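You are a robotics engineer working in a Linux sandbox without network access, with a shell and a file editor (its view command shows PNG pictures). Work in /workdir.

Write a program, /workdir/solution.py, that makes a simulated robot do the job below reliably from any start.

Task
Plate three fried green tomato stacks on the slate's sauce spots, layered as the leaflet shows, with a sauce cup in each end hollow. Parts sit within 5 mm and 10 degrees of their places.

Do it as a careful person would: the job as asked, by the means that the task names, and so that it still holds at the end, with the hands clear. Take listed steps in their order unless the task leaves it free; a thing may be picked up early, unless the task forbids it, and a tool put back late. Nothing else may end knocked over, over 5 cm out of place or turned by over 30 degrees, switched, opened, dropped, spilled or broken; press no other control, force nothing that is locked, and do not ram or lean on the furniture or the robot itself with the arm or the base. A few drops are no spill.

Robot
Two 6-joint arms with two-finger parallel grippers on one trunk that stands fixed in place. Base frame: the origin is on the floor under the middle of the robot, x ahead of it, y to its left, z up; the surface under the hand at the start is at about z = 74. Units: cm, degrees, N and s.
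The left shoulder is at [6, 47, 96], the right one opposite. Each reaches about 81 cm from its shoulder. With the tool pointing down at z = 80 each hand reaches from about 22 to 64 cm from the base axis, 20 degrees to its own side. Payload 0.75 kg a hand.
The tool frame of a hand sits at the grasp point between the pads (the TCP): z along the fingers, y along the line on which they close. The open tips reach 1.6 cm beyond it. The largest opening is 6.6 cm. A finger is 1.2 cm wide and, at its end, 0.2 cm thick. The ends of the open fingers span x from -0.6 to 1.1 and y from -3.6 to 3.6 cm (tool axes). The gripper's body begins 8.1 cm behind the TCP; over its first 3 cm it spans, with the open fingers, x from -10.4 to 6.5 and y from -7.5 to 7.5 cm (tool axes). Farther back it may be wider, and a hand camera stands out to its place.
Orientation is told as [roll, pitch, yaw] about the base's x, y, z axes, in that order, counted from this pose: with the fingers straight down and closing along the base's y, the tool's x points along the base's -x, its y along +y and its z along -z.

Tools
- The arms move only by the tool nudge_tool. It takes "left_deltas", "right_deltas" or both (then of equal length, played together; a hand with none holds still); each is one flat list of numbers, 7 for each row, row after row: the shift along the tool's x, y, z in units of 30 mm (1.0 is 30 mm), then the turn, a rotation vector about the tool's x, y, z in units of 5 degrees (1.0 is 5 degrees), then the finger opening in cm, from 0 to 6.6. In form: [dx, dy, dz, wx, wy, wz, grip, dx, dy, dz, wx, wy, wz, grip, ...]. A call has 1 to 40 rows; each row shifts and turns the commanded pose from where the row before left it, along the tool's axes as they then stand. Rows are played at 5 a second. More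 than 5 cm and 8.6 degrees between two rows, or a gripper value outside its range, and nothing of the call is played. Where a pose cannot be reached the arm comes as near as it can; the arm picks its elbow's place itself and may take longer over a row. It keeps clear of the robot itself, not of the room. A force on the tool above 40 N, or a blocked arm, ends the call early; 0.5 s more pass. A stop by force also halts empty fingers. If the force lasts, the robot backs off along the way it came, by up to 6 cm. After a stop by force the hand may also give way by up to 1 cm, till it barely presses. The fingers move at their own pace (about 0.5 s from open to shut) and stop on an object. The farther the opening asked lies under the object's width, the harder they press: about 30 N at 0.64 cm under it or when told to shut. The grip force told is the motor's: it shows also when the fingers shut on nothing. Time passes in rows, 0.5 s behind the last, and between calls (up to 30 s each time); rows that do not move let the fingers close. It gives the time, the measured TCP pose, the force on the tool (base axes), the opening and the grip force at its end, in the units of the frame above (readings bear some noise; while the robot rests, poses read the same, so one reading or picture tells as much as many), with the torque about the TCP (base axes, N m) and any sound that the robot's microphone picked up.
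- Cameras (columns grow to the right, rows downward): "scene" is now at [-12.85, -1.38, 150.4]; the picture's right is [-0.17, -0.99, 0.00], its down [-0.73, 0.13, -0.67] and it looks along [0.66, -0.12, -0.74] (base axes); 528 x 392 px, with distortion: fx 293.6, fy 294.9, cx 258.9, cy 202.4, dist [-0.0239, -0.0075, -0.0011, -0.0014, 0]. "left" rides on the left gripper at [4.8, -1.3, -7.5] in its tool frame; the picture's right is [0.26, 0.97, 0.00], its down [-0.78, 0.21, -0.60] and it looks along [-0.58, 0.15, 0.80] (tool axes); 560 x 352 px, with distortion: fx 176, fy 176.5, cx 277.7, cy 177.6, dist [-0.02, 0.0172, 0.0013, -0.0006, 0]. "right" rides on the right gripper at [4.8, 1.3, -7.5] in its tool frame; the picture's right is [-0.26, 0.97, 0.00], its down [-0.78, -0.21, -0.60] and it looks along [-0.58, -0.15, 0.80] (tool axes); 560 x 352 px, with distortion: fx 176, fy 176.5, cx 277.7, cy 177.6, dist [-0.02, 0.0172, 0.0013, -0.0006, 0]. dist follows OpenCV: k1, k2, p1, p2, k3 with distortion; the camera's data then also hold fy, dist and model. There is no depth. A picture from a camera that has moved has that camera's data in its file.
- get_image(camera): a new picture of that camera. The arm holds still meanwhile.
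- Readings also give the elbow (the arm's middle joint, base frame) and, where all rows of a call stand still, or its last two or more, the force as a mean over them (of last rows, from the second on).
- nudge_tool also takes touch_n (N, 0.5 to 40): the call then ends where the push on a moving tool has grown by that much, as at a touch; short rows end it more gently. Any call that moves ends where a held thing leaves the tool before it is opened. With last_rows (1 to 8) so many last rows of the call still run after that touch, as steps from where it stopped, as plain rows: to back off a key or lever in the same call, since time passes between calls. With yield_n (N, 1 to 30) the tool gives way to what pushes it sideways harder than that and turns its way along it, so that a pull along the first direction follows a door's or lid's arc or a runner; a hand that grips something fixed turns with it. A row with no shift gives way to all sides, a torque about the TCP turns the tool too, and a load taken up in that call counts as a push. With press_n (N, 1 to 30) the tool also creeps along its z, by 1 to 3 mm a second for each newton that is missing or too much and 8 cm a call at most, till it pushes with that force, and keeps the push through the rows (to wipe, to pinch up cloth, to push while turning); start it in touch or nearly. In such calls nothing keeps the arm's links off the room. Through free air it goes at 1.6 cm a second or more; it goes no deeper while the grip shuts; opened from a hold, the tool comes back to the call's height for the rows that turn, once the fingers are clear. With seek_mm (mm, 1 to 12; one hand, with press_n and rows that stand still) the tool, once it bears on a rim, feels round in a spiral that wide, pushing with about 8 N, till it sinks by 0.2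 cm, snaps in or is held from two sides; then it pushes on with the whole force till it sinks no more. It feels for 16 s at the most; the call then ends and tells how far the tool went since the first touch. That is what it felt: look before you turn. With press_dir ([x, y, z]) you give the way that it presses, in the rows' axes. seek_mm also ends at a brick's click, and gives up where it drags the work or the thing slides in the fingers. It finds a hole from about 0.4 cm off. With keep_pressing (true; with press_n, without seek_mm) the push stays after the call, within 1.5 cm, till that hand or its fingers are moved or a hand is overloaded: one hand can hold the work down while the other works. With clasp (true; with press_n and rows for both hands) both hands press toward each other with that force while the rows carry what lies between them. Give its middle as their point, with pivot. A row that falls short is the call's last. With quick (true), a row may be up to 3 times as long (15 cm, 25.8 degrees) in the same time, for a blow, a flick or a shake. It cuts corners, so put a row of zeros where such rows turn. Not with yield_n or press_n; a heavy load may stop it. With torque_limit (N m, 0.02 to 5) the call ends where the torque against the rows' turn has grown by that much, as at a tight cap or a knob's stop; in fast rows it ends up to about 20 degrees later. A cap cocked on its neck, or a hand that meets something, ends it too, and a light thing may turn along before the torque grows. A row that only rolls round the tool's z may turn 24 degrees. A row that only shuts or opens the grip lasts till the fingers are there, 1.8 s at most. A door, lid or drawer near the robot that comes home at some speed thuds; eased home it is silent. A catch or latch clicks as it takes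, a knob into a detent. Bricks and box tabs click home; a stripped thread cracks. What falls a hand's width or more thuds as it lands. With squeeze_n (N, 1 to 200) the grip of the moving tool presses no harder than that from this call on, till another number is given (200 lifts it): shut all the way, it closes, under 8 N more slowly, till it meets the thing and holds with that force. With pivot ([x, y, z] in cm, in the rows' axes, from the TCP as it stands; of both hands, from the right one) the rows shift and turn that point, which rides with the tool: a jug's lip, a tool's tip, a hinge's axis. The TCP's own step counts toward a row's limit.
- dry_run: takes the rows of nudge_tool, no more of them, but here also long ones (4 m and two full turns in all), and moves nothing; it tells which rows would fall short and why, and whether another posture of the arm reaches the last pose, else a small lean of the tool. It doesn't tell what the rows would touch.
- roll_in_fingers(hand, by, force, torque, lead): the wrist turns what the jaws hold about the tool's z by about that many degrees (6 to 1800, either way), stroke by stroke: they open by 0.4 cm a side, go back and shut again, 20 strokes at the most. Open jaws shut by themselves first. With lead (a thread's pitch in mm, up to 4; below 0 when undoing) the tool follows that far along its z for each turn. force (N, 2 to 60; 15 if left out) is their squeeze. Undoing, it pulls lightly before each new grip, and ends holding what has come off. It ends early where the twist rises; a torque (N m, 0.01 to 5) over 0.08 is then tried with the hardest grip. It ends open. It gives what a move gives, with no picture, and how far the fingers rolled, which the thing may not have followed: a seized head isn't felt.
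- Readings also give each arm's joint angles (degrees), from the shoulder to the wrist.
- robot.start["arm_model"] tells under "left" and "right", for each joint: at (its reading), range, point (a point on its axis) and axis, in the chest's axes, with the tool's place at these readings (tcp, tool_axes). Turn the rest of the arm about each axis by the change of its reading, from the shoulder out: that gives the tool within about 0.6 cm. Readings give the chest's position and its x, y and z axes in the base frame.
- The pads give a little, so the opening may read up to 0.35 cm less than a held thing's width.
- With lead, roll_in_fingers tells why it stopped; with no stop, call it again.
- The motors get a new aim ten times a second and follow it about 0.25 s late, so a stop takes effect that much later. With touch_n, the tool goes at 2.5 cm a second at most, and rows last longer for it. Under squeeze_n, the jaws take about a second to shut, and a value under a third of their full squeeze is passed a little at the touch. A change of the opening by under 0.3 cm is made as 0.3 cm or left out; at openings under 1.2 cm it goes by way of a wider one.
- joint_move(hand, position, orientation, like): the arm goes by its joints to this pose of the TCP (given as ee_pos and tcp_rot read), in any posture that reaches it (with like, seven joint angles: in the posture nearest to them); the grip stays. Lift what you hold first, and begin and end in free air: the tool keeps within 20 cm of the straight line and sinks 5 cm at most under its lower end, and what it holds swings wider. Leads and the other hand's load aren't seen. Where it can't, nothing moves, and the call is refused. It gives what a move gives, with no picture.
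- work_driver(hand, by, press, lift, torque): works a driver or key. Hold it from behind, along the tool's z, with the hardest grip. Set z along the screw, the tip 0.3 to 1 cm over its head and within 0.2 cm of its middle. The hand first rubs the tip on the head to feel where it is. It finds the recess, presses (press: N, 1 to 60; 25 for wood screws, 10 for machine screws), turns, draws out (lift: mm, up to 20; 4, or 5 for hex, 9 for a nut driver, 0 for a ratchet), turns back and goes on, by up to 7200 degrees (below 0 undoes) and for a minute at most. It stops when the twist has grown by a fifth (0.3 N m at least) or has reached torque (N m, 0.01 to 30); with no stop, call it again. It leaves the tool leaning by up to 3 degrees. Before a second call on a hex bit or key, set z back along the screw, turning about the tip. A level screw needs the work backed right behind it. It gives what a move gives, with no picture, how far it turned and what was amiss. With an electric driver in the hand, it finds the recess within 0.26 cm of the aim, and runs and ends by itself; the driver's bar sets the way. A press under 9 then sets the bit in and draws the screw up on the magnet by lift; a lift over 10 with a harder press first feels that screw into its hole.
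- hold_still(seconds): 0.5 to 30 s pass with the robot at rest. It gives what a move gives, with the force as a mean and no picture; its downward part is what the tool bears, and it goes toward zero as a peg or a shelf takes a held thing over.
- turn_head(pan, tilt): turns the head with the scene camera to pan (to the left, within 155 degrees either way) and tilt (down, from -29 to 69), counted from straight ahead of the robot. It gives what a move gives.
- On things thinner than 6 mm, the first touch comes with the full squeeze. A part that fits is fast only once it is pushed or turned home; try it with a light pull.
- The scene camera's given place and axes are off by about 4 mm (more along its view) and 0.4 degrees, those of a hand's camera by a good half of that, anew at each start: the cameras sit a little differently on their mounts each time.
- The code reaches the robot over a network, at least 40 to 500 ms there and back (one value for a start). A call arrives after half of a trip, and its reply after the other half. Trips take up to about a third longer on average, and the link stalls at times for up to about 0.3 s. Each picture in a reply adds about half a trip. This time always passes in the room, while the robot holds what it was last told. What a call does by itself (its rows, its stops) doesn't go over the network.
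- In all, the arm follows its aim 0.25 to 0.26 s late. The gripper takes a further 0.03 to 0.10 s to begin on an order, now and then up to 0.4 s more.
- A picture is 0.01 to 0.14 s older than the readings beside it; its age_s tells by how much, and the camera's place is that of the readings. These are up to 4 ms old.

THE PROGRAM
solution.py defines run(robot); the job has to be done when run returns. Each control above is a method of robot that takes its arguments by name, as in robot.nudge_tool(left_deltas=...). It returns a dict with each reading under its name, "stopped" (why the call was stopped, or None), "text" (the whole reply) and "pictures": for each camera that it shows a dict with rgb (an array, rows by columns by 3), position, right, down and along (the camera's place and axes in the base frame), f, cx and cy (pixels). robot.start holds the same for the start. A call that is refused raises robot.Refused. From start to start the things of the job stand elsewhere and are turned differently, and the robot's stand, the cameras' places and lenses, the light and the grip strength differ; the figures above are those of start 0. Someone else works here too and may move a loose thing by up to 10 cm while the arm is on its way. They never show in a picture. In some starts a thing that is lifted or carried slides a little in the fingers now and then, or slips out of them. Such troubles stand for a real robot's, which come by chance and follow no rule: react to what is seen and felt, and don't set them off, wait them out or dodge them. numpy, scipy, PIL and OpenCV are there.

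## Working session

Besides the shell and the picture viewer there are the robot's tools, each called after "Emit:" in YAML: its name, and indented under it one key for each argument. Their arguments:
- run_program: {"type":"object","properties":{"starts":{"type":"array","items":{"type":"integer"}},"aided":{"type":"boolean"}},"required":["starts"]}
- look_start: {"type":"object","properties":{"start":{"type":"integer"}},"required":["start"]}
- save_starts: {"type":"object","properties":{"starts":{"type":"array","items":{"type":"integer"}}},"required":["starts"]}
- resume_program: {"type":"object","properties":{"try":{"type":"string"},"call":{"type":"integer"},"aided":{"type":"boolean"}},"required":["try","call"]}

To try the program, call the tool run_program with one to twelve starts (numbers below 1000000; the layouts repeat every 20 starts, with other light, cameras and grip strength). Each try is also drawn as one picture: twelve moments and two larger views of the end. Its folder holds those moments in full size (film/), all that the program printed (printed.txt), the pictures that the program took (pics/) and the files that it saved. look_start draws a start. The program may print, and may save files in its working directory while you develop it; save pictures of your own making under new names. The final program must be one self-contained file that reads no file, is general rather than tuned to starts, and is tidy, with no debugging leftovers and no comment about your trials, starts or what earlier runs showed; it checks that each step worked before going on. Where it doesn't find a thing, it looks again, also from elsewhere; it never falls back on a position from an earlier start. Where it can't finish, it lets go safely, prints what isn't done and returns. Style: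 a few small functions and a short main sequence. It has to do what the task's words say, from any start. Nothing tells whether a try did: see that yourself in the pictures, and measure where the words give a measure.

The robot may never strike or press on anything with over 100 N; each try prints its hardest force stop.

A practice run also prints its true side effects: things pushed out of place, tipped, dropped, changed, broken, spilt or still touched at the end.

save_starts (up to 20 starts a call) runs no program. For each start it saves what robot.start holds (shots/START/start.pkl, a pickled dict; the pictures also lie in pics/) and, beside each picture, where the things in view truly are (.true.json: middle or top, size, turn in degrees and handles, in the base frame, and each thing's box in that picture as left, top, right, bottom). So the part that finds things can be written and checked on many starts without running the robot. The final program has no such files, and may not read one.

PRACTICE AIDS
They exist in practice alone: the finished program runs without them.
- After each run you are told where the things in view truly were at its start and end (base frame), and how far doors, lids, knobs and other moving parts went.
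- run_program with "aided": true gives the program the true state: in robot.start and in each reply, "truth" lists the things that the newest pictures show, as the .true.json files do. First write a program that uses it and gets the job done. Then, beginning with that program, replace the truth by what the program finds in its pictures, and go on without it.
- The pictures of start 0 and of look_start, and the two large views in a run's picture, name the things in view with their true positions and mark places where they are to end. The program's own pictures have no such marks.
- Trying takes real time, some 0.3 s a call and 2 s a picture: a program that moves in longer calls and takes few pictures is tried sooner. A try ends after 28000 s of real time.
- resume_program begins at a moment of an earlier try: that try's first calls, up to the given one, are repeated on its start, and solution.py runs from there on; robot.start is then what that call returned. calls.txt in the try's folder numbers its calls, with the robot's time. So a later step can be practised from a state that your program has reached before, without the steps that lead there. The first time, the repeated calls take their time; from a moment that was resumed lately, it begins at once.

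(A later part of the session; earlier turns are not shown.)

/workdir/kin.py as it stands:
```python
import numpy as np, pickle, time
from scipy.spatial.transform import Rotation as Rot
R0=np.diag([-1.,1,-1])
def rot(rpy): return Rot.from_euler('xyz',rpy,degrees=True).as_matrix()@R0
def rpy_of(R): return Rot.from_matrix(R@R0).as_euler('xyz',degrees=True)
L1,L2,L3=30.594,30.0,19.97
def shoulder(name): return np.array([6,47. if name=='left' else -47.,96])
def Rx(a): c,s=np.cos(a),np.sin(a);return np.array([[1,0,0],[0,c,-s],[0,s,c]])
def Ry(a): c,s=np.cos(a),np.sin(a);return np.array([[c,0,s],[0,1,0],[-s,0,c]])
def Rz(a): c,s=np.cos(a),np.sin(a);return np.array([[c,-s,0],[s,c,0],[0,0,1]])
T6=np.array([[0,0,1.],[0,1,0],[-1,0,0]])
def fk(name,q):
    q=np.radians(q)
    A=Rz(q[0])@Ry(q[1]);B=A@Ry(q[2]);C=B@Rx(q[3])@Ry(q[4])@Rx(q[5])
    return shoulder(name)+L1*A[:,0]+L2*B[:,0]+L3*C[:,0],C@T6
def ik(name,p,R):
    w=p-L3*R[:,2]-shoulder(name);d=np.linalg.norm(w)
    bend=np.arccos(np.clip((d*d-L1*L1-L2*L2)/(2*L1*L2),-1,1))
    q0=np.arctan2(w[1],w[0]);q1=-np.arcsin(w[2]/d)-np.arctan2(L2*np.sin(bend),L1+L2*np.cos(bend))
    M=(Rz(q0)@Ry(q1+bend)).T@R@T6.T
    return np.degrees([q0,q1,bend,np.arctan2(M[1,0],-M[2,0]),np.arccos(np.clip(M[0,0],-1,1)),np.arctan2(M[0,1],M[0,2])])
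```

View /workdir/v/sheet2.png

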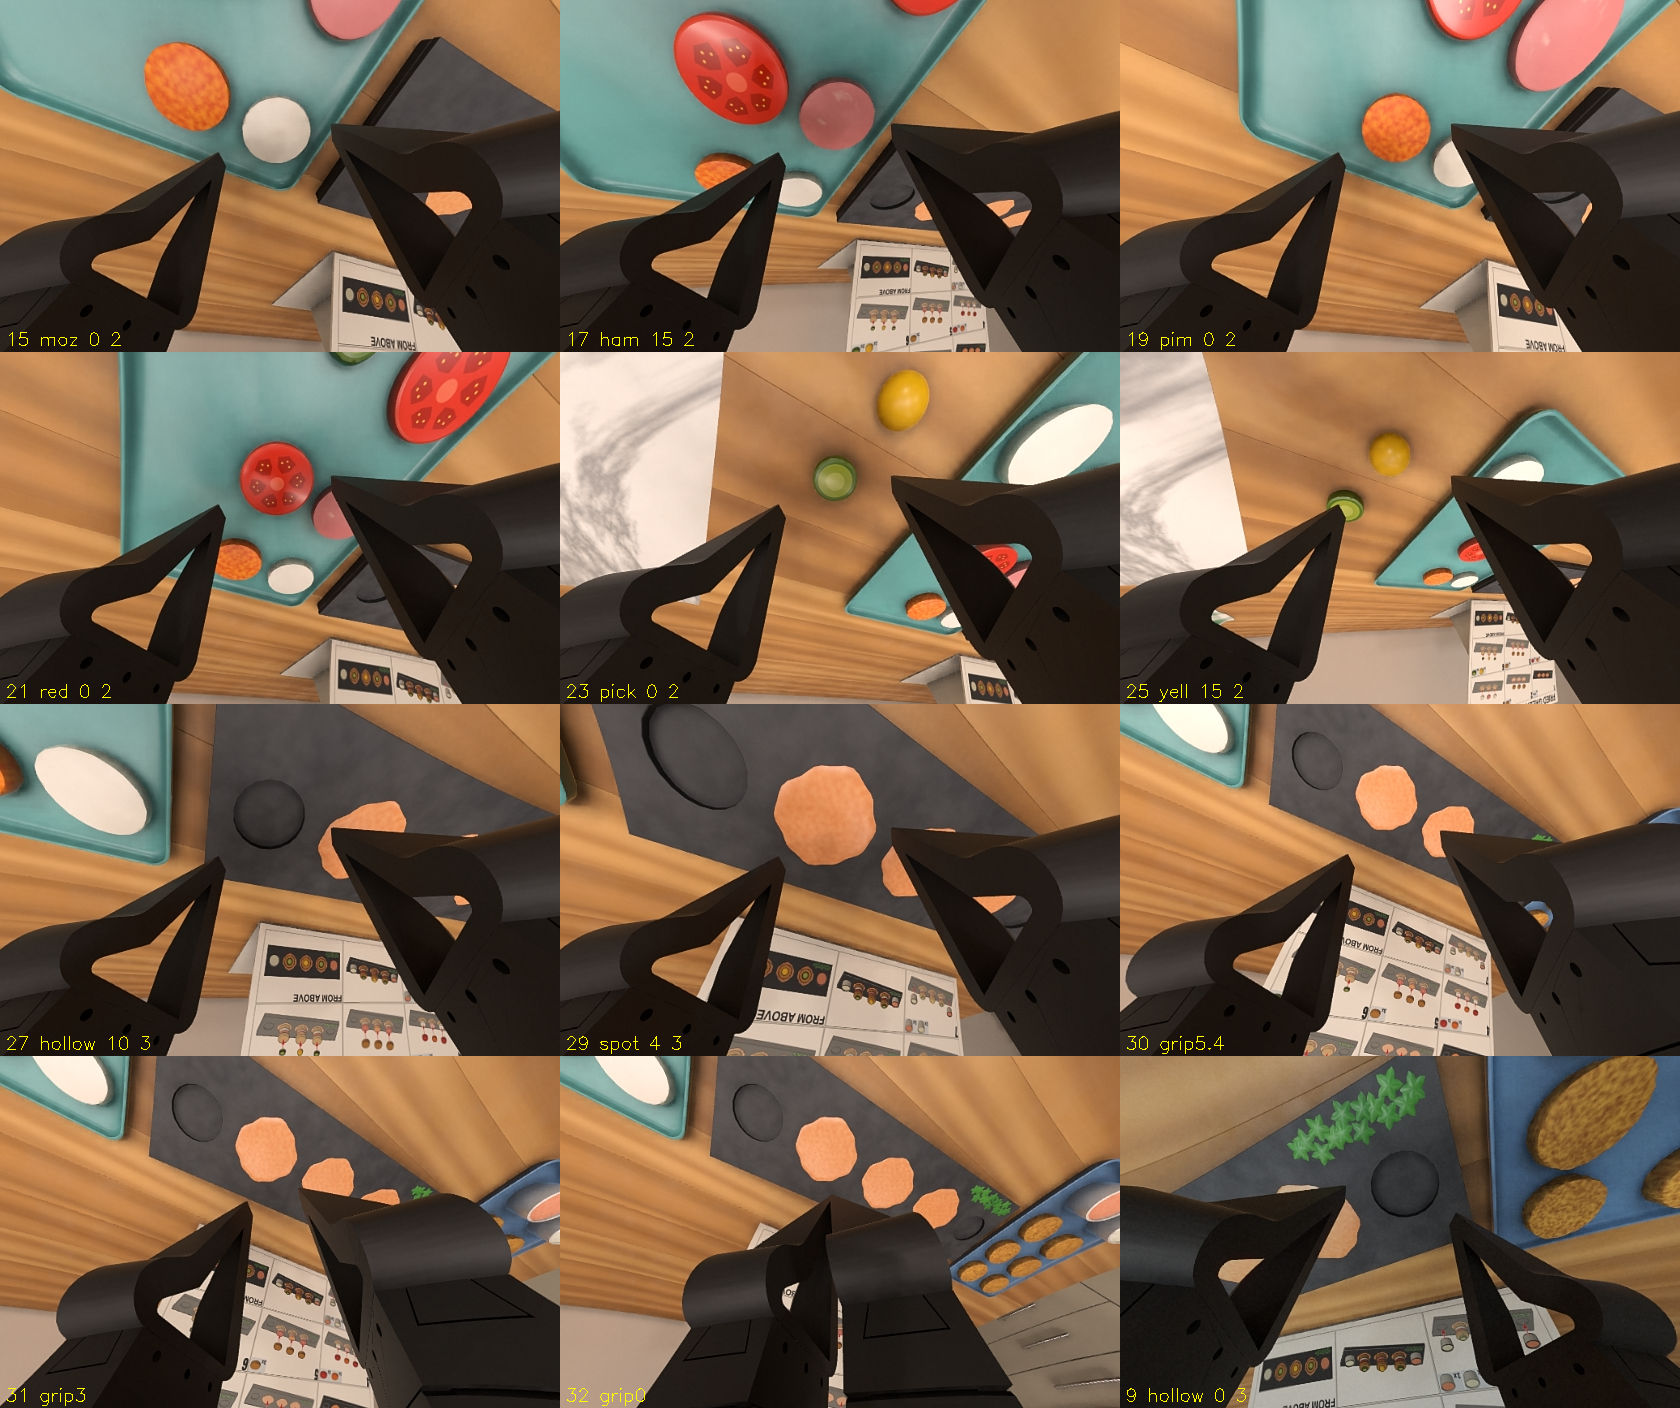

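View /workdir/v/sheet.png

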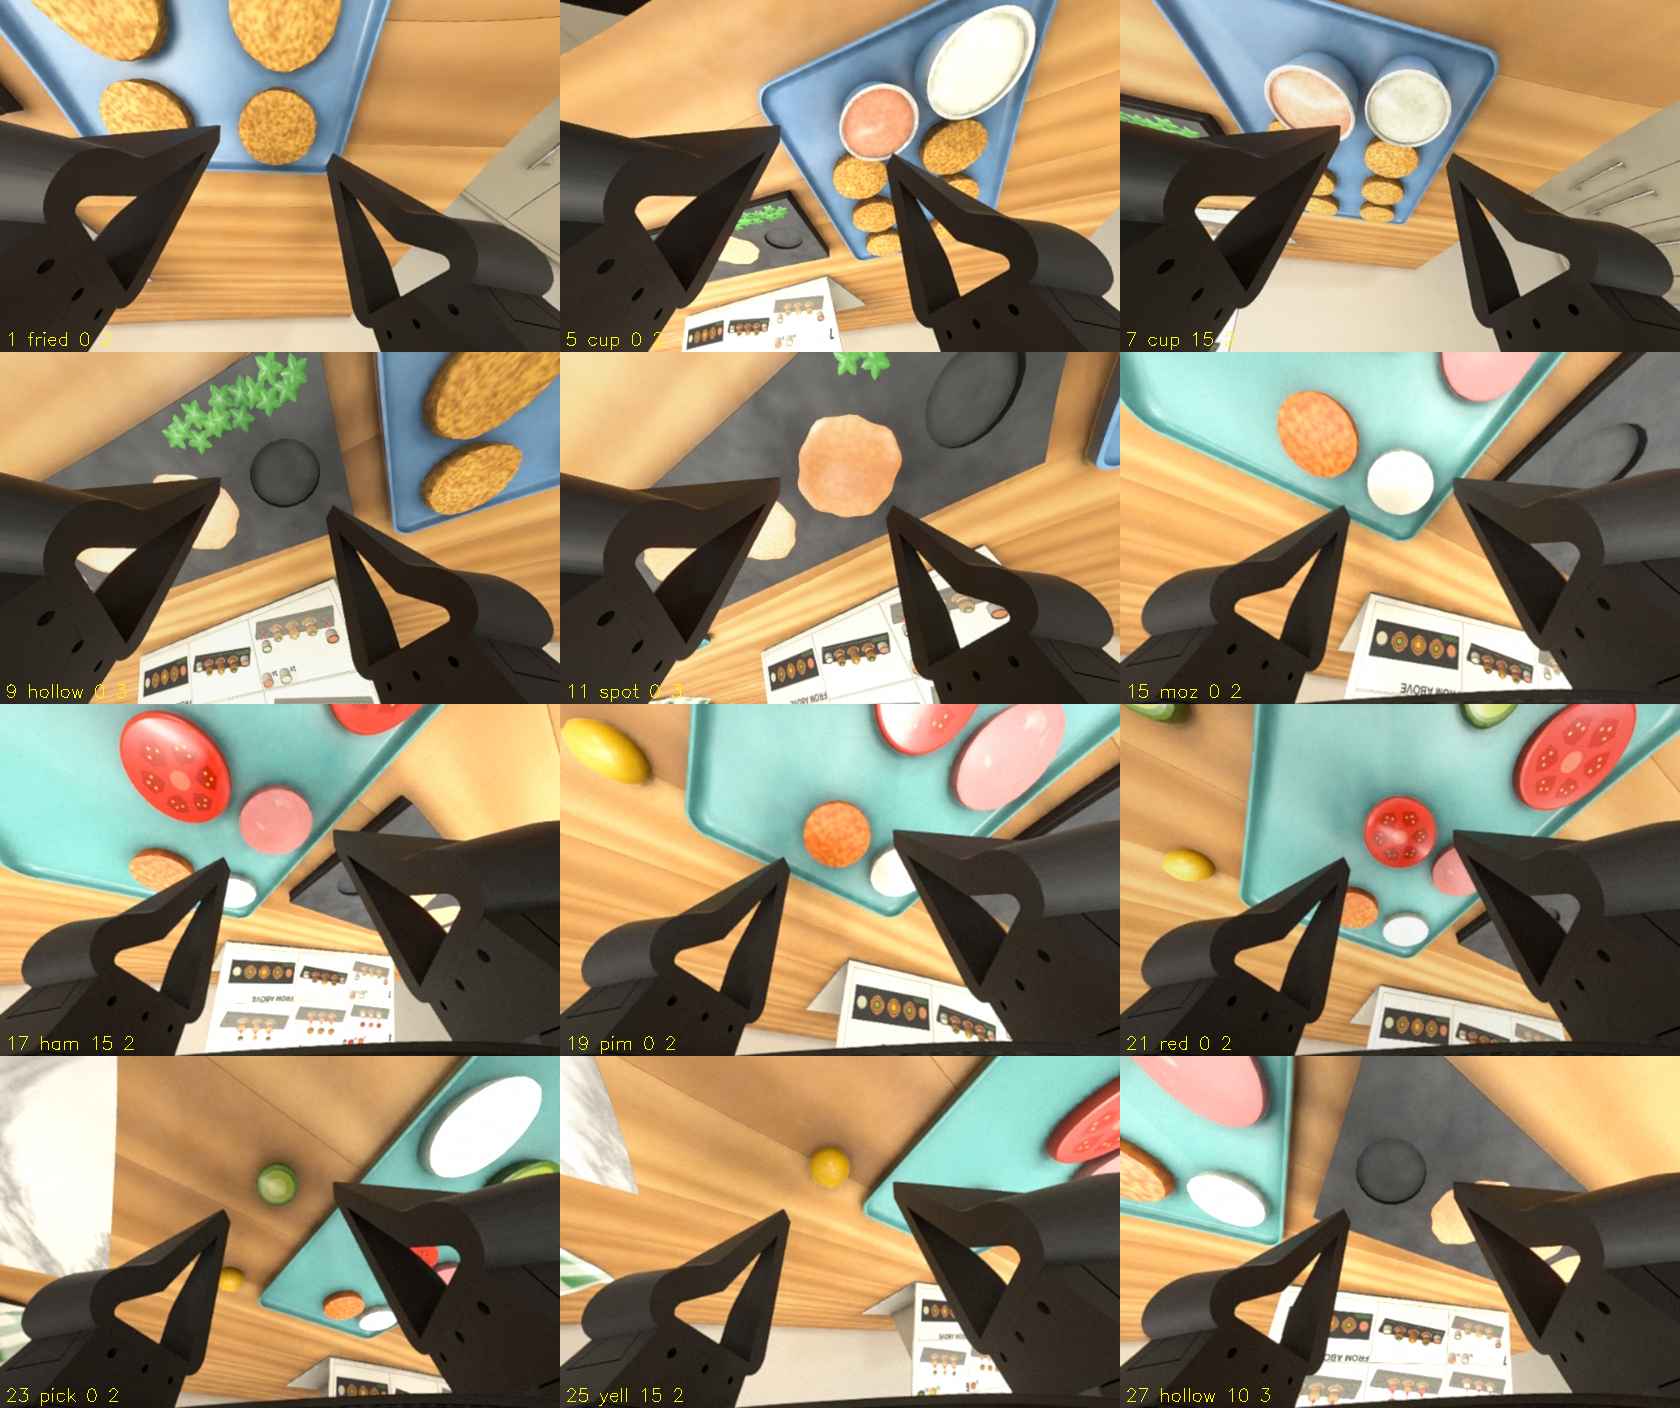

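```bash
cd /workdir; cat > dl.py <<'EOF'
import pickle,numpy as np,cv2
def pics(run):
    return [e for e in pickle.load(open(f'runs/{run}/log.pkl','rb')) if e['kind']=='pic']
def P(e): return list(e['r']['pictures'].values())[0]
EOF
python3 - <<'EOF'
from dl import *
A=pics('006_start8')[1:];B=pics('006_start9')[1:]
def c(e,x,y,w=140,h=105,s=3):
    im=P(e)['rgb'][:,:,::-1];x=max(0,min(560-w,x-w//2));y=max(0,min(352-h,y-h//2))
    return cv2.resize(im[y:y+h,x:x+w],None,fx=s,fy=s,interpolation=cv2.INTER_CUBIC)
r1=[c(B[3],285,100),c(B[3],420,120),c(B[7],290,100),c(B[9],290,120)]
r2=[c(B[17],200,80),c(B[17],280,115),c(B[25],270,100),c(B[25],230,150)]
r3=[c(B[31],270,150),c(B[32],270,150),c(B[27],100,90),c(A[7],290,100)]
cv2.imwrite('v/z.png',np.vstack([np.hstack(r) for r in (r1,r2,r3)]))
from kin import *
for run in ['006_start0','006_start9','006_start11','006_start8']:
  L=pics(run)
  for e in [L[1],L[5],L[-1],L[-5]]:
    n=e['arm'];p=P(e);R=rot(e['last'][n+'_tcp_rot']);t=np.array(e['last'][n+'_ee_pos'])
    print(run,n,np.round(R.T@(p['position']-t),2),np.round(R.T@p['along'],3),np.round(R.T@p['right'],3),p['f'],p['cx'],p['cy'],p['dist'])
EOF
```

```text
006_start0 left [ 4.76 -1.3  -7.53] [-0.578  0.153  0.802] [ 0.255  0.967 -0.   ] 176.0 277.7 177.6 [-0.02    0.0172  0.0013 -0.0006  0.    ]
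006_start0 left [ 4.75 -1.31 -7.48] [-0.578  0.152  0.802] [0.255 0.967 0.   ] 176.0 277.7 177.6 [-0.02    0.0172  0.0013 -0.0006  0.    ]
006_start0 right [ 4.76  1.27 -7.52] [-0.577 -0.155  0.802] [-0.258  0.966  0.001] 176.0 277.7 177.6 [-0.02    0.0172  0.0013 -0.0006  0.    ]
006_start0 right [ 4.76  1.26 -7.48] [-0.577 -0.154  0.802] [-0.257  0.966  0.001] 176.0 277.7 177.6 [-0.02    0.0172  0.0013 -0.0006  0.    ]
006_start9 left [ 4.76 -1.25 -7.45] [-0.578  0.153  0.802] [ 0.256  0.967 -0.   ] 176.0 277.7 177.6 [-0.02    0.0172  0.0013 -0.0006  0.    ]
006_start9 left [ 4.76 -1.24 -7.42] [-0.576  0.154  0.803] [ 0.257  0.966 -0.002] 176.0 277.7 177.6 [-0.02    0.0172  0.0013 -0.0006  0.    ]
006_start9 right [ 4.78  1.27 -7.51] [-0.578 -0.153  0.801] [-0.256  0.967 -0.   ] 176.0 277.7 177.6 [-0.02    0.0172  0.0013 -0.0006  0.    ]
006_start9 right [ 4.76  1.27 -7.43] [-0.578 -0.153  0.802] [-0.256  0.967 -0.   ] 176.0 277.7 177.6 [-0.02    0.0172  0.0013 -0.0006  0.    ]
006_start11 left [ 4.79 -1.24 -7.48] [-0.577  0.154  0.802] [ 0.257  0.967 -0.001] 176.0 277.7 177.6 [-0.02    0.0172  0.0013 -0.0006  0.    ]
006_start11 left [ 4.77 -1.25 -7.45] [-0.577  0.154  0.802] [ 0.258  0.966 -0.001] 176.0 277.7 177.6 [-0.02    0.0172  0.0013 -0.0006  0.    ]
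006_start11 right [ 4.77  1.25 -7.52] [-0.577 -0.152  0.803] [-0.255  0.967  0.   ] 176.0 277.7 177.6 [-0.02    0.0172  0.0013 -0.0006  0.    ]
006_start11 right [ 4.78  1.23 -7.49] [-0.577 -0.152  0.802] [-0.255  0.967 -0.001] 176.0 277.7 177.6 [-0.02    0.0172  0.0013 -0.0006  0.    ]
006_start8 left [ 4.75 -1.23 -7.49] [-0.578  0.152  0.802] [0.255 0.967 0.   ] 176.0 277.7 177.6 [-0.02    0.0172  0.0013 -0.0006  0.    ]
006_start8 left [ 4.75 -1.27 -7.47] [-0.578  0.153  0.802] [0.256 0.967 0.   ] 176.0 277.7 177.6 [-0.02    0.0172  0.0013 -0.0006  0.    ]
006_start8 right [ 4.77  1.26 -7.54] [-0.578 -0.154  0.802] [-0.257  0.966 -0.   ] 176.0 277.7 177.6 [-0.02    0.0172  0.0013 -0.0006  0.    ]
006_start8 right [ 4.77  1.25 -7.49] [-0.578 -0.153  0.802] [-0.256  0.967 -0.   ] 176.0 277.7 177.6 [-0.02    0.0172  0.0013 -0.0006  0.    ]
```

View /workdir/v/z.png

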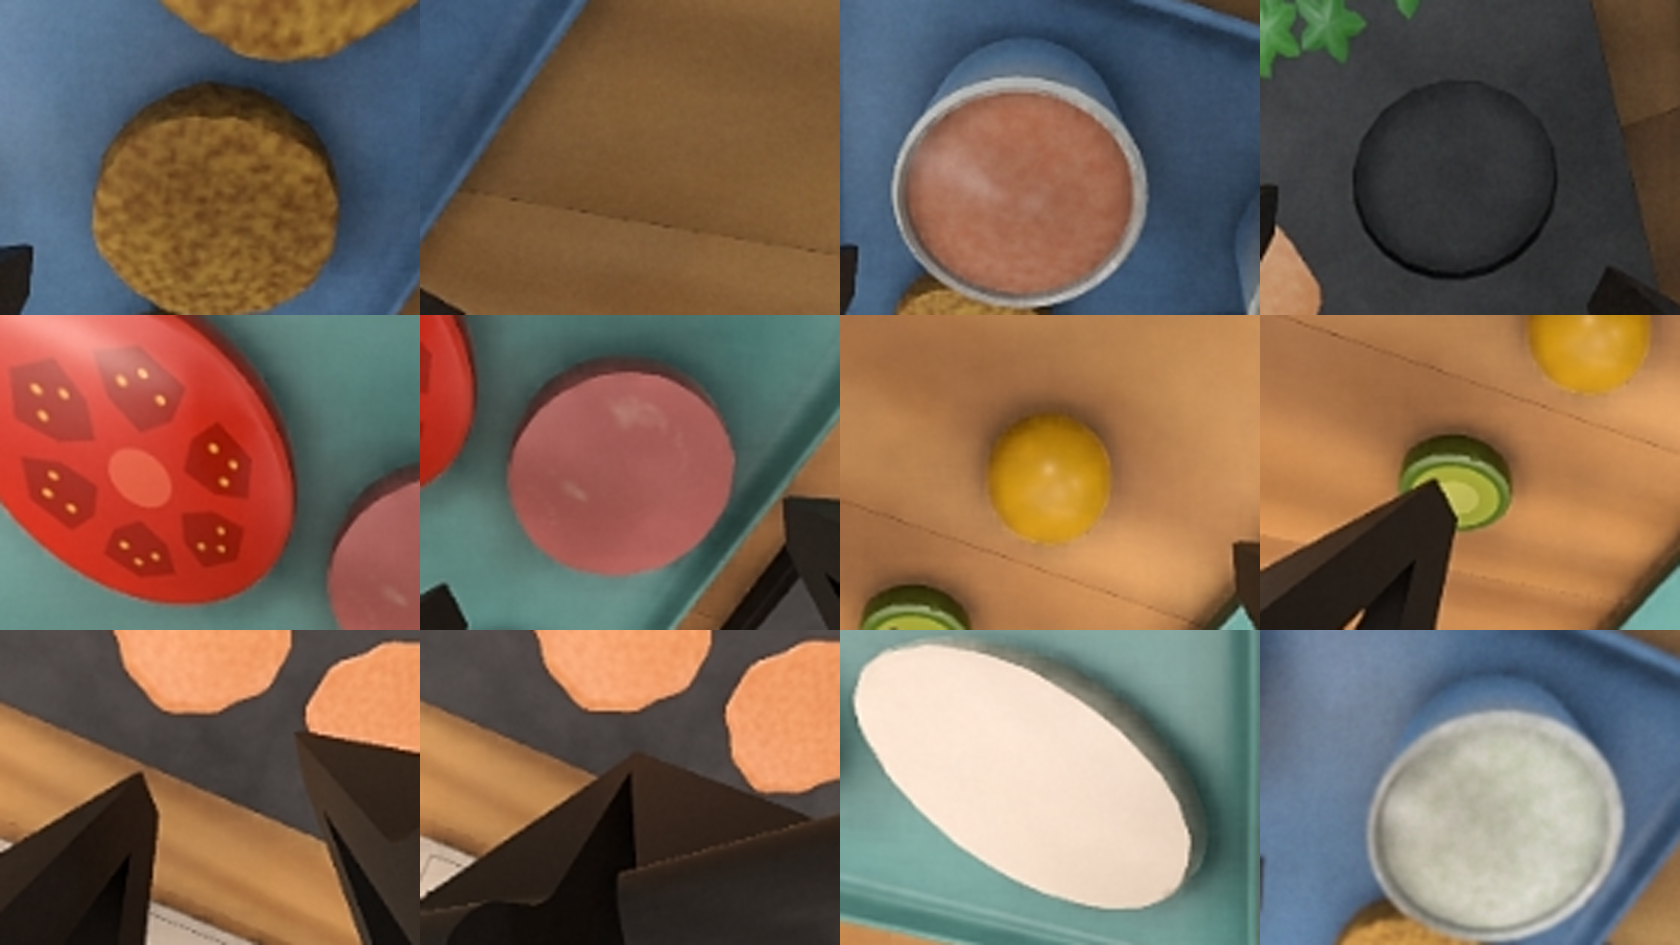

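```bash
cd /workdir; python3 - <<'EOF'
from dl import *
B=pics('006_start9')[1:]
out=[]
for i in (23,32):
    im=P(B[i])['rgb'][:,:,::-1].astype(np.float32)/255
    im=(np.clip(im*1.5,0,1)**0.6*255).astype(np.uint8)[90:]
    im=cv2.resize(im,None,fx=2.5,fy=2.5,interpolation=cv2.INTER_CUBIC)
    for x in range(0,560,50):
        cv2.line(im,(int((x+.5)*2.5),0),(int((x+.5)*2.5),10),(0,0,255));cv2.putText(im,str(x),(int(x*2.5),22),0,.45,(0,0,255))
    for y in range(100,352,50):
        cv2.line(im,(0,int((y-90+.5)*2.5)),(10,int((y-90+.5)*2.5)),(0,0,255));cv2.putText(im,str(y),(12,int((y-90)*2.5)+5),0,.45,(0,0,255))
    out.append(im)
cv2.imwrite('v/z.png',np.vstack(out))
print([B[i]['last']['right_width'] for i in (23,30,31,32)])
EOF
```

```text
[6.6, 5.39, 2.99, 0.0]
```

View /workdir/v/z.png

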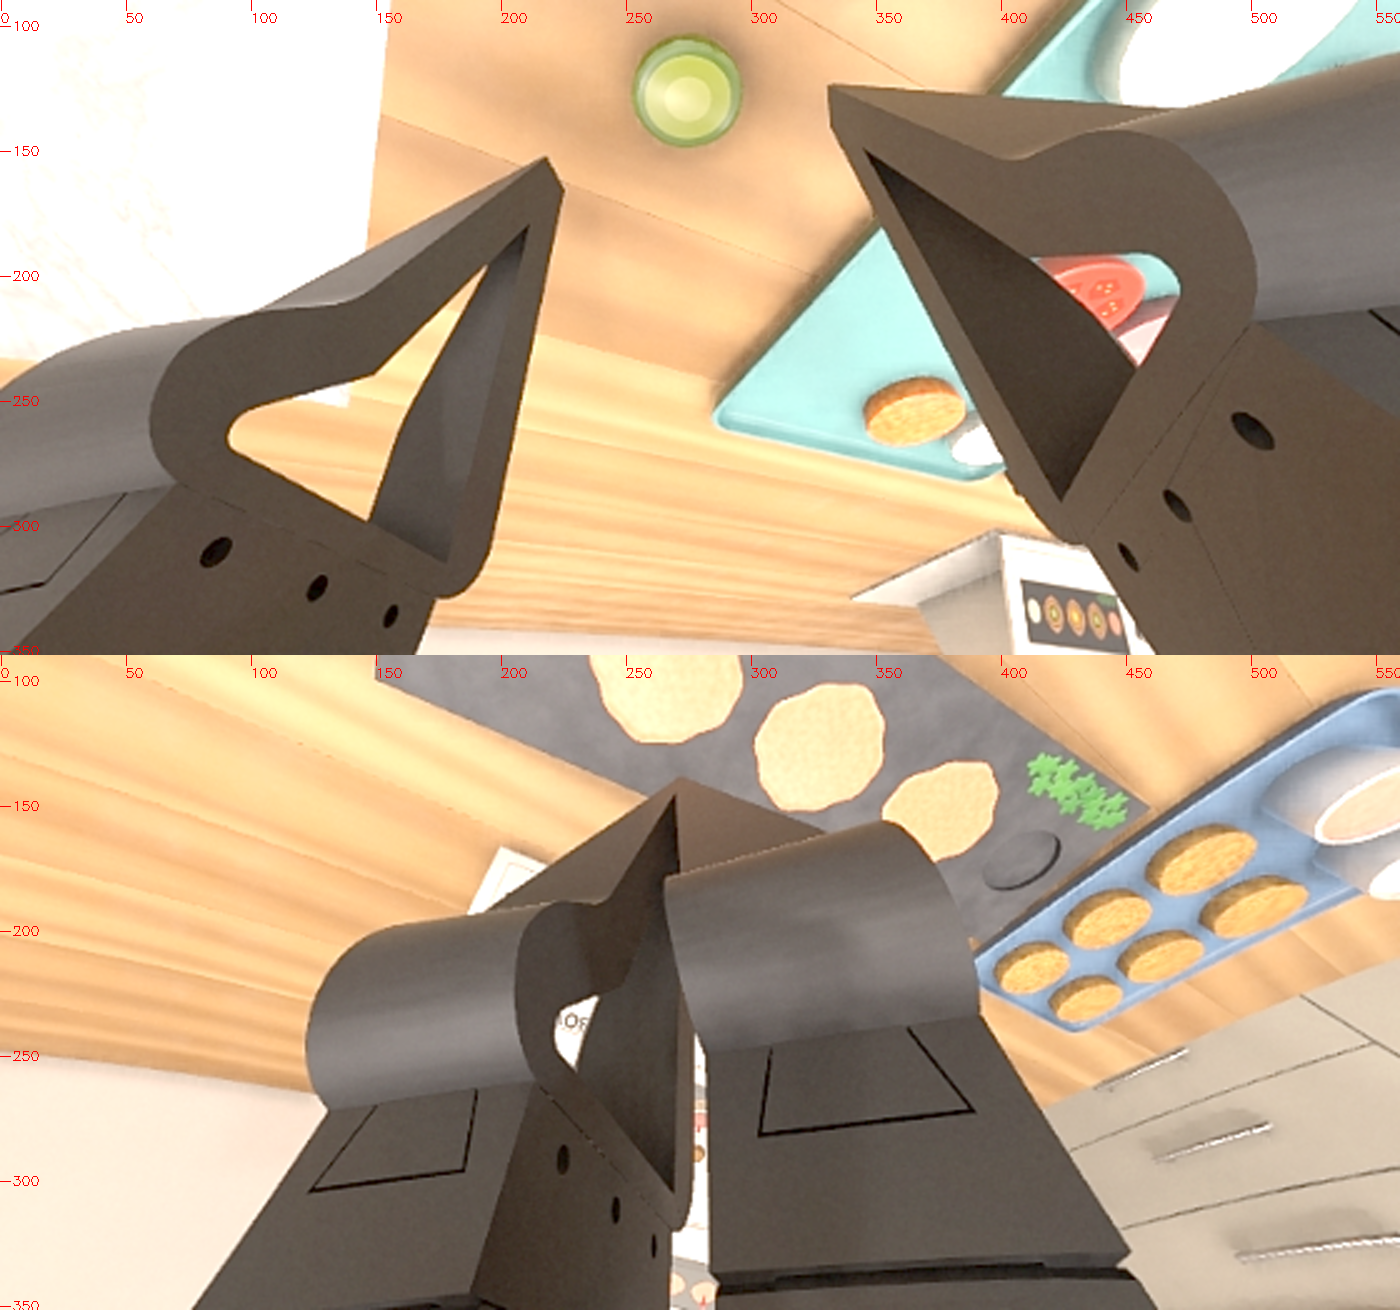

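Emit:
save_starts:
  starts: [20,21,22,23,24,25,26,27,28,29,30,31,32,33,34,35,36,37,38,39]

```text
shots/20: start.pkl, pics/000_scene.true.json, pics/000_right.true.json, pics/000_left.true.json
shots/21: start.pkl, pics/000_scene.true.json, pics/000_right.true.json, pics/000_left.true.json
shots/22: start.pkl, pics/000_scene.true.json, pics/000_right.true.json, pics/000_left.true.json
shots/23: start.pkl, pics/000_scene.true.json, pics/000_right.true.json, pics/000_left.true.json
shots/24: start.pkl, pics/000_scene.true.json, pics/000_right.true.json, pics/000_left.true.json
shots/25: start.pkl, pics/000_scene.true.json, pics/000_right.true.json, pics/000_left.true.json
shots/26: start.pkl, pics/000_scene.true.json, pics/000_right.true.json, pics/000_left.true.json
shots/27: start.pkl, pics/000_scene.true.json, pics/000_right.true.json, pics/000_left.true.json
shots/28: start.pkl, pics/000_scene.true.json, pics/000_right.true.json, pics/000_left.true.json
shots/29: start.pkl, pics/000_scene.true.json, pics/000_right.true.json, pics/000_left.true.json
shots/30: start.pkl, pics/000_scene.true.json, pics/000_right.true.json, pics/000_left.true.json
shots/31: start.pkl, pics/000_scene.true.json, pics/000_right.true.json, pics/000_left.true.json
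shots/32: start.pkl, pics/000_scene.true.json, pics/000_right.true.json, pics/000_left.true.json
shots/33: start.pkl, pics/000_scene.true.json, pics/000_right.true.json, pics/000_left.true.json
shots/34: start.pkl, pics/000_scene.true.json, pics/000_right.true.json, pics/000_left.true.json
shots/35: start.pkl, pics/000_scene.true.json, pics/000_right.true.json, pics/000_left.true.json
shots/36: start.pkl, pics/000_scene.true.json, pics/000_right.true.json, pics/000_left.true.json
shots/37: start.pkl, pics/000_scene.true.json, pics/000_right.true.json, pics/000_left.true.json
shots/38: start.pkl, pics/000_scene.true.json, pics/000_right.true.json, pics/000_left.true.json
shots/39: start.pkl, pics/000_scene.true.json, pics/000_right.true.json, pics/000_left.true.json
```

```bash
cd /workdir; cat > fing.py <<'EOF'
from dl import *
from kin import *
from scipy.optimize import least_squares
from scipy.sparse import lil_matrix
np.set_printoptions(precision=3,suppress=True,linewidth=200)
def proj(p,c):
    x=c[...,0]/c[...,2];y=c[...,1]/c[...,2];k1,k2,p1,p2,k3=p['dist'];r=x*x+y*y;s=1+r*(k1+r*(k2+r*k3))
    return np.stack([p['cx']+p['f']*(x*s+2*p1*x*y+p2*(r+2*x*x)),p['cy']+p['fy']*(y*s+p1*(r+2*y*y)+2*p2*x*y)],-1)
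def samp(im,uv):
    sh=uv.shape[:-1];uv=uv.reshape(-1,uv.shape[-2],2).astype(np.float32)
    o=cv2.remap(im,uv[...,0],uv[...,1],cv2.INTER_LINEAR,borderMode=cv2.BORDER_REPLICATE)
    return o.reshape(sh+im.shape[2:])
def mount(n):
    s=1 if n=='right' else -1
    al=np.array([-0.5775,-0.1532*s,0.802]);ri=np.array([-0.2564*s,0.9666,0]);al/=np.linalg.norm(al);ri-=al*(ri@al);ri/=np.linalg.norm(ri)
    return np.array([4.765,1.26*s,-7.49]),np.array([ri,np.cross(al,ri),al])
def backp(p,n,uv,y):
    o,A=mount(n);K=np.array([[p['f'],0,p['cx']],[0,p['fy'],p['cy']],[0,0,1]])
    d=np.r_[cv2.undistortPoints(np.array([[uv]],float),K,p['dist']).ravel(),1]@A
    return o+d*(y-o[1])/d[1]
if __name__=='__main__':
    B=pics('006_start9')[1:];p=P(B[23])
    for a,b in [((218,153),(331,124)),((225,166),(332,140)),((196,310),(415,297)),((86,311),(500,262)),((127,325),(470,292)),((156,336),(451,312)),((60,262),(502,203)),((140,210),(405,154))]:
        print(backp(p,'right',a,-3.3),backp(p,'right',b,3.3))
EOF
python3 fing.py
```

```text
[ 0.921 -3.3    1.424] [0.569 3.3   2.369]
[-0.007 -3.3    1.444] [-0.504  3.3    2.486]
[-1.502 -3.3   -5.362] [-0.967  3.3   -5.736]
[ 1.776 -3.3   -6.264] [ 2.066  3.3   -6.369]
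[ 0.773 -3.3   -6.259] [ 1.144  3.3   -6.362]
[-0.212 -3.3   -6.261] [ 0.236  3.3   -6.358]
[ 2.75  -3.3   -5.815] [ 2.779  3.3   -6.077]
[ 2.277 -3.3   -4.167] [ 2.442  3.3   -4.38 ]
```

```bash
cd /workdir; cat > fing2.py <<'EOF'
from fing import *
# segments: (x,dy,z)->(x,dy,z) of the finger at +y ; sign says on which side the finger lies
G0=np.array([[[0.7,0.2,1.6],[2.3,1.2,-3.0]],[[0.65,0,1.7],[-0.4,0,1.7]],[[-0.35,0,1.7],[-1.2,0,-5.0]],[[1.9,0,-5.75],[0.6,0,-5.75]]],float)
NP=[14,4,16,6]
def pts(G,w):
    out=[];dirs=[]
    for s in (1,-1):
        for g,k in zip(G,NP):
            t=np.linspace(.12,.88,k)[:,None] if k>4 else np.linspace(.25,.75,k)[:,None]
            X=g[0]+t*(g[1]-g[0]);X=(X+[0,w/2,0])*[1,s,1];out.append(X);dirs.append(np.tile((g[1]-g[0])*[1,s,1],(k,1)))
    return np.vstack(out),np.vstack(dirs)
SG=np.concatenate([np.repeat(np.array([1,-1,-1,-1])*s,NP) for s in (1,-1)])
def cam(n,m,X):
    o,A=mount(n);return (X-o-m[:3])@(Rot.from_rotvec(np.radians(m[3:])).as_matrix()@A.T)
def normals(p,n,m,X,D):
    uv=proj(p,cam(n,m,X));t=proj(p,cam(n,m,X+.01*D))-uv;t/=np.linalg.norm(t,axis=1)[:,None]
    return uv,np.c_[t[:,1],-t[:,0]]*SG[:,None]
def gray(p): return cv2.GaussianBlur(np.sqrt(p['rgb'].astype(np.float32).max(2)),(0,0),.6)
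def measure(p,n,m,G,w,reach):
    X,D=pts(G,w);uv,nn=normals(p,n,m,X,D);o=np.arange(-reach,reach+.01,.25)
    g=cv2.GaussianBlur(p['rgb'].astype(np.float32).mean(2),(0,0),.5)
    q=uv[:,None]+nn[:,None]*o[None,:,None]
    a=samp(g,q+nn[:,None]);b=samp(g,q-nn[:,None]);sc=(a-b)*(samp(g,q-2.5*nn[:,None])<75)
    k=sc.argmax(1);ok=(sc.max(1)>20)&(k>0)&(k<len(o)-1)
    return uv+nn*o[k][:,None],nn,ok
def coarse(p,n,G,w):
    X,D=pts(G,w);g=cv2.GaussianBlur(np.minimum(p['rgb'].astype(np.float32).max(2),110),(0,0),1.5)
    uv,nn=normals(p,n,np.zeros(6),X,D);o,A=mount(n)
    r=np.arange(-.9,.91,.075);T=np.stack(np.meshgrid(r,r,r),-1).reshape(-1,3)
    uv=proj(p,(X[None]-o-T[:,None])@A.T)
    sc=(samp(g,uv+2.5*nn)-samp(g,uv-2.5*nn)).mean(1);return np.r_[T[sc.argmax()],0,0,0],sc.max()
def draw(p,n,m,G,w):
    im=cv2.resize(p['rgb'][:,:,::-1],None,fx=2,fy=2);X,D=pts(G,w);uv,nn=normals(p,n,m,X,D)
    for a,b in zip(uv,nn): cv2.line(im,tuple(np.int32(a*2+.5)),tuple(np.int32((a+3*b)*2+.5)),(0,255,0))
    return im
if __name__=='__main__':
    sets=[]
    for run in ['006_start9','006_start0','006_start11','006_start8']:
        B=pics(run)[1:];sets.append(('right',[(P(B[i]),B[i]['last']['right_width']) for i in (23,25,-3,-2)]))
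    ims=[]
    for n,ps in sets:
        m,s=coarse(ps[0][0],n,G0,6.6);print(m,s);ims.append(draw(ps[0][0],n,m,G0,6.6)[180:])
    cv2.imwrite('v/z.png',np.vstack(ims[:2]))
EOF
python3 fing2.py
```

```text
[-0.     0.075 -0.075  0.     0.     0.   ] 38.710033
[ 0.075 -0.15   0.075  0.     0.     0.   ] 38.393776
[ 0.225 -0.075 -0.3    0.     0.     0.   ] 36.946785
[-0.15  -0.3    0.375  0.     0.     0.   ] 32.017235
```

View /workdir/v/z.png

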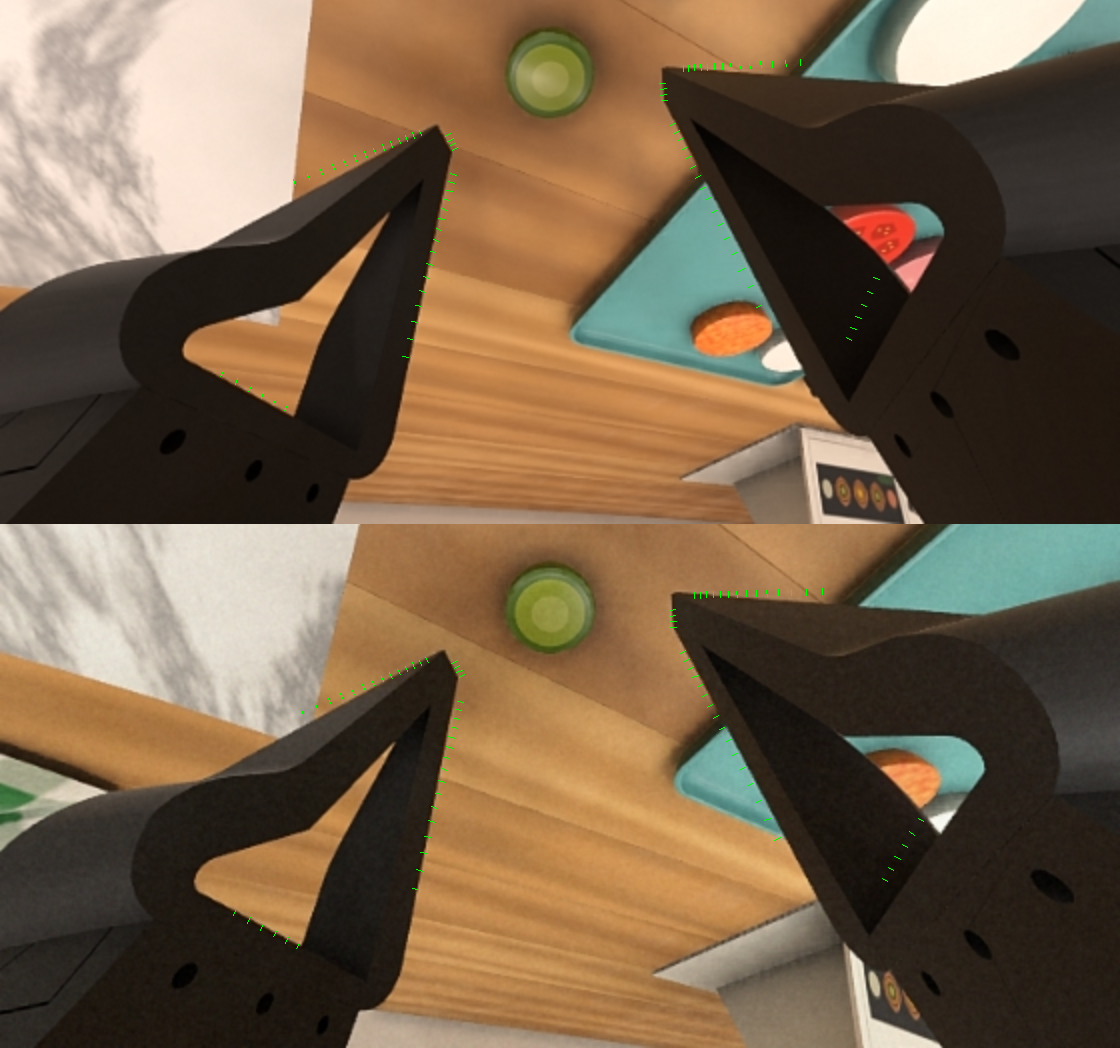

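```bash
cd /workdir; cat > fing3.py <<'EOF'
from fing2 import *
B=pics('006_start9')[1:];p=P(B[23])
obs=[(0,-1,6.6,(218.3,152.6)),(0,1,6.6,(331,123.8)),(0,-1,0,(271.3,138)),(1,-1,6.6,(225.3,165.5)),(1,1,6.6,(332,140)),
(2,-1,6.6,(86,310.5)),(2,1,6.6,(500.5,262)),(2,-1,0,(224.5,291.5)),(3,-1,6.6,(126.5,324.5)),(3,1,6.6,(470.5,292)),(3,-1,0,(246,311.5)),(4,-1,6.6,(156,336)),(4,1,6.6,(451,312)),(4,-1,0,(261,326)),
(5,-1,6.6,(211,180)),(5,1,6.6,(345,149)),(6,-1,6.6,(179,314)),(6,1,6.6,(424,290)),(7,-1,6.6,(69,284)),(7,1,6.6,(500,218)),(7,-1,0,(213,262)),(7,1,0,(283,246)),(8,-1,0,(131,272)),(8,1,0,(391,233))]
X0=np.array([[.7,0,1.7],[-.3,0,1.7],[1.9,0,-6.3],[.9,0,-6.3],[0,0,-6.3],[0,0,0],[-.8,0,-5.7],[2.5,0,-6],[2.5,1.5,-6]])
def f(v):
    m=v[:6];X=v[6:].reshape(-1,3);r=[m[:3]/.25,m[3:]/.5]
    for k,s,w,uv in obs: r.append((proj(p,cam('right',m,(X[k]+[0,w/2,0])*[1,s,1]))-uv)/.5)
    return np.concatenate(r)
o=least_squares(f,np.r_[np.zeros(6),X0.ravel()]);print(o.x[:6]);print(o.x[6:].reshape(-1,3));print(o.fun)
EOF
python3 fing3.py
```

```text
[-0.     0.057  0.    -0.22  -0.    -0.179]
[[ 0.831  0.014  1.769]
 [-0.053 -0.07   1.608]
 [ 1.255  0.699 -6.034]
 [ 0.108  0.676 -6.04 ]
 [-1.052  0.669 -6.042]
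 [ 0.319  0.088 -0.252]
 [-1.695  0.675 -5.362]
 [ 1.958  0.688 -5.744]
 [ 1.967  2.491 -5.751]]
[-0.     0.227  0.    -0.44  -0.    -0.359 -0.085 -1.497  1.179 -0.022  1.27   0.93  -0.124 -0.525  0.111  0.479 -0.096  0.786 -0.602 -0.751 -0.707  0.643  0.071  1.311 -0.343 -0.882 -0.367  0.071
  0.144  0.354  0.289 -0.217  0.323 -0.248 -0.217 -0.96   0.19   0.856  0.129  1.118 -0.075 -0.904  0.681 -2.059  0.735 -0.268 -1.053 -4.662  0.235  6.288  0.076  0.465 -0.056 -0.373]
```

```bash
cd /workdir; cat > fing4.py <<'EOF'
from fing2 import *
import glob
G=np.array([[[0.85,0.15,1.7],[2.1,1.5,-3.0]],[[0.83,0,1.7],[-0.05,0,1.65]],[[-0.05,0,1.6],[-2.0,0.62,-5.0]],[[1.5,.68,-5.35],[0.3,.68,-5.35]]],float)
sets=[]
for run in ['006_start9','006_start0','006_start11','006_start8']:
    B=pics(run)[1:];sets.append(('right',[(P(B[i]),B[i]['last']['right_width']) for i in (23,25,-3,-2)]))
for i in range(40):
    s=pickle.load(open(f'shots/{i}/start.pkl','rb'))
    for n in ('left','right'):sets.append((n,[(s['pictures'][n],s[n+'_width'])]))
def fitm(n,ps,G,m,reaches):
    for reach in reaches:
        ms=[measure(p,n,m,G,w,reach) for p,w in ps]
        def f(m):
            r=[m[:3]/.4,m[3:]/.4]
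            for (p,w),(q,nn,ok) in zip(ps,ms): r.append((((proj(p,cam(n,m,pts(G,w)[0]))-q)*nn).sum(1)/.4)[ok])
            return np.concatenate(r)
        m=least_squares(f,m,loss='cauchy').x
    return m,ms
def step(sets,M,G,reaches):
    out=[fitm(n,ps,G,m,reaches) for (n,ps),m in zip(sets,M)];M=np.array([o[0] for o in out]);N=len(sets)
    def blk(i,G,m):
        n,ps=sets[i];r=[m[:3]/.25,m[3:]/.3]
        for (p,w),(q,nn,ok) in zip(ps,out[i][1]):
            e=(((proj(p,cam(n,m,pts(G,w)[0]))-q)*nn).sum(1)/.4)[ok];r.append(e)
        return np.concatenate(r)
    G1=G.copy()
    for it in range(4):
        H=np.zeros((24+6*N,)*2);b=np.zeros(24+6*N);res=[]
        for i in range(N):
            r=blk(i,G,M[i]);w=1/(1+r*r);w[:6]=1;res.append(r[6:])
            J=np.array([(blk(i,G+1e-4*e.reshape(G.shape),M[i])-r)/1e-4 for e in np.eye(24)]+[(blk(i,G,M[i]+1e-4*e)-r)/1e-4 for e in np.eye(6)]).T
            ix=np.r_[0:24,24+6*i:30+6*i];H[np.ix_(ix,ix)]+=J.T@(J*w[:,None]);b[ix]-=J.T@(r*w)
        H[:24,:24]+=np.eye(24)*20;b[:24]-=20*(G-G1).ravel()
        d=np.linalg.solve(H,b);G=G+d[:24].reshape(G.shape);M=M+d[24:].reshape(-1,6)
    res=np.concatenate(res);print('mad px',np.median(abs(res))*.4,len(res))
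    return M,G
M=[coarse(ps[0][0],n,G,6.6)[0] for n,ps in sets[:4]]
for rs in ([6,4],[5,3],[3,2]): M,G=step(sets[:4],M,G,rs)
print(G,M)
M=[coarse(ps[0][0],n,G,6.6)[0] for n,ps in sets]
for rs in ([4,2],[2],[2]): M,G=step(sets,M,G,rs)
print(G);print(M[:4],M[[5+18,5,5+22,5+16]],M.mean(0),M.std(0),abs(M).max(0),M[4::2].mean(0),M[5::2].mean(0))
pickle.dump((G,M),open('fing.pkl','wb'))
cv2.imwrite('v/z.png',np.vstack([draw(sets[i][1][k][0],sets[i][0],M[i],G,sets[i][1][k][1])[180:] for i,k in ((0,3),(6,0))]))
EOF
time python3 fing4.py
```

```text
mad px 0.16224977575354202 1047
mad px 0.15326244774800016 1160
mad px 0.189819380754431 1188
[[[ 0.765  0.169  1.829]
  [ 1.688  2.202 -2.779]]

 [[ 0.838  0.012  1.764]
  [-0.037 -0.012  1.693]]

 [[-0.212 -0.002  1.571]
  [-2.578  0.666 -4.889]]

 [[ 1.851  0.793 -5.419]
  [ 0.466  0.775 -5.426]]] [[-0.018  0.131 -0.08  -0.063 -0.002 -0.048]
 [ 0.058 -0.085  0.033  0.002 -0.139 -0.149]
 [ 0.221  0.024 -0.394  0.168  0.16  -0.073]
 [-0.19  -0.168  0.377  0.001 -0.008  0.354]]
mad px 0.17770322101639935 7393
mad px 0.18171301070663515 7391
mad px 0.20200784790972826 7385
[[[ 0.778  0.178  1.787]
  [ 1.752  2.148 -2.928]]

 [[ 0.891  0.018  1.646]
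  [-0.005 -0.003  1.587]]

 [[-0.128 -0.004  1.634]
  [-2.471  0.639 -4.929]]

 [[ 1.668  0.778 -5.552]
  [ 0.253  0.755 -5.569]]]
[[ 0.012  0.133 -0.219 -0.074  0.11  -0.022]
 [ 0.089 -0.078 -0.107 -0.013 -0.058 -0.093]
 [ 0.264  0.    -0.528  0.042  0.171 -0.138]
 [-0.14  -0.168  0.251  0.021 -0.076  0.363]] [[ 0.019  0.141 -0.212 -0.02   0.03  -0.001]
 [ 0.101 -0.075 -0.094  0.058 -0.16  -0.106]
 [ 0.275 -0.003 -0.523  0.007  0.087 -0.13 ]
 [-0.137 -0.173  0.253 -0.009 -0.105  0.355]] [ 0.006  0.044  0.001 -0.009 -0.    -0.009] [0.2   0.143 0.244 0.126 0.151 0.141] [0.481 0.407 0.532 0.315 0.363 0.363] [-0.031  0.048 -0.001 -0.013 -0.009 -0.025] [ 0.039  0.047  0.018 -0.006  0.005  0.004]
real	0m22.701s
user	0m21.948s
sys	0m1.098s
```

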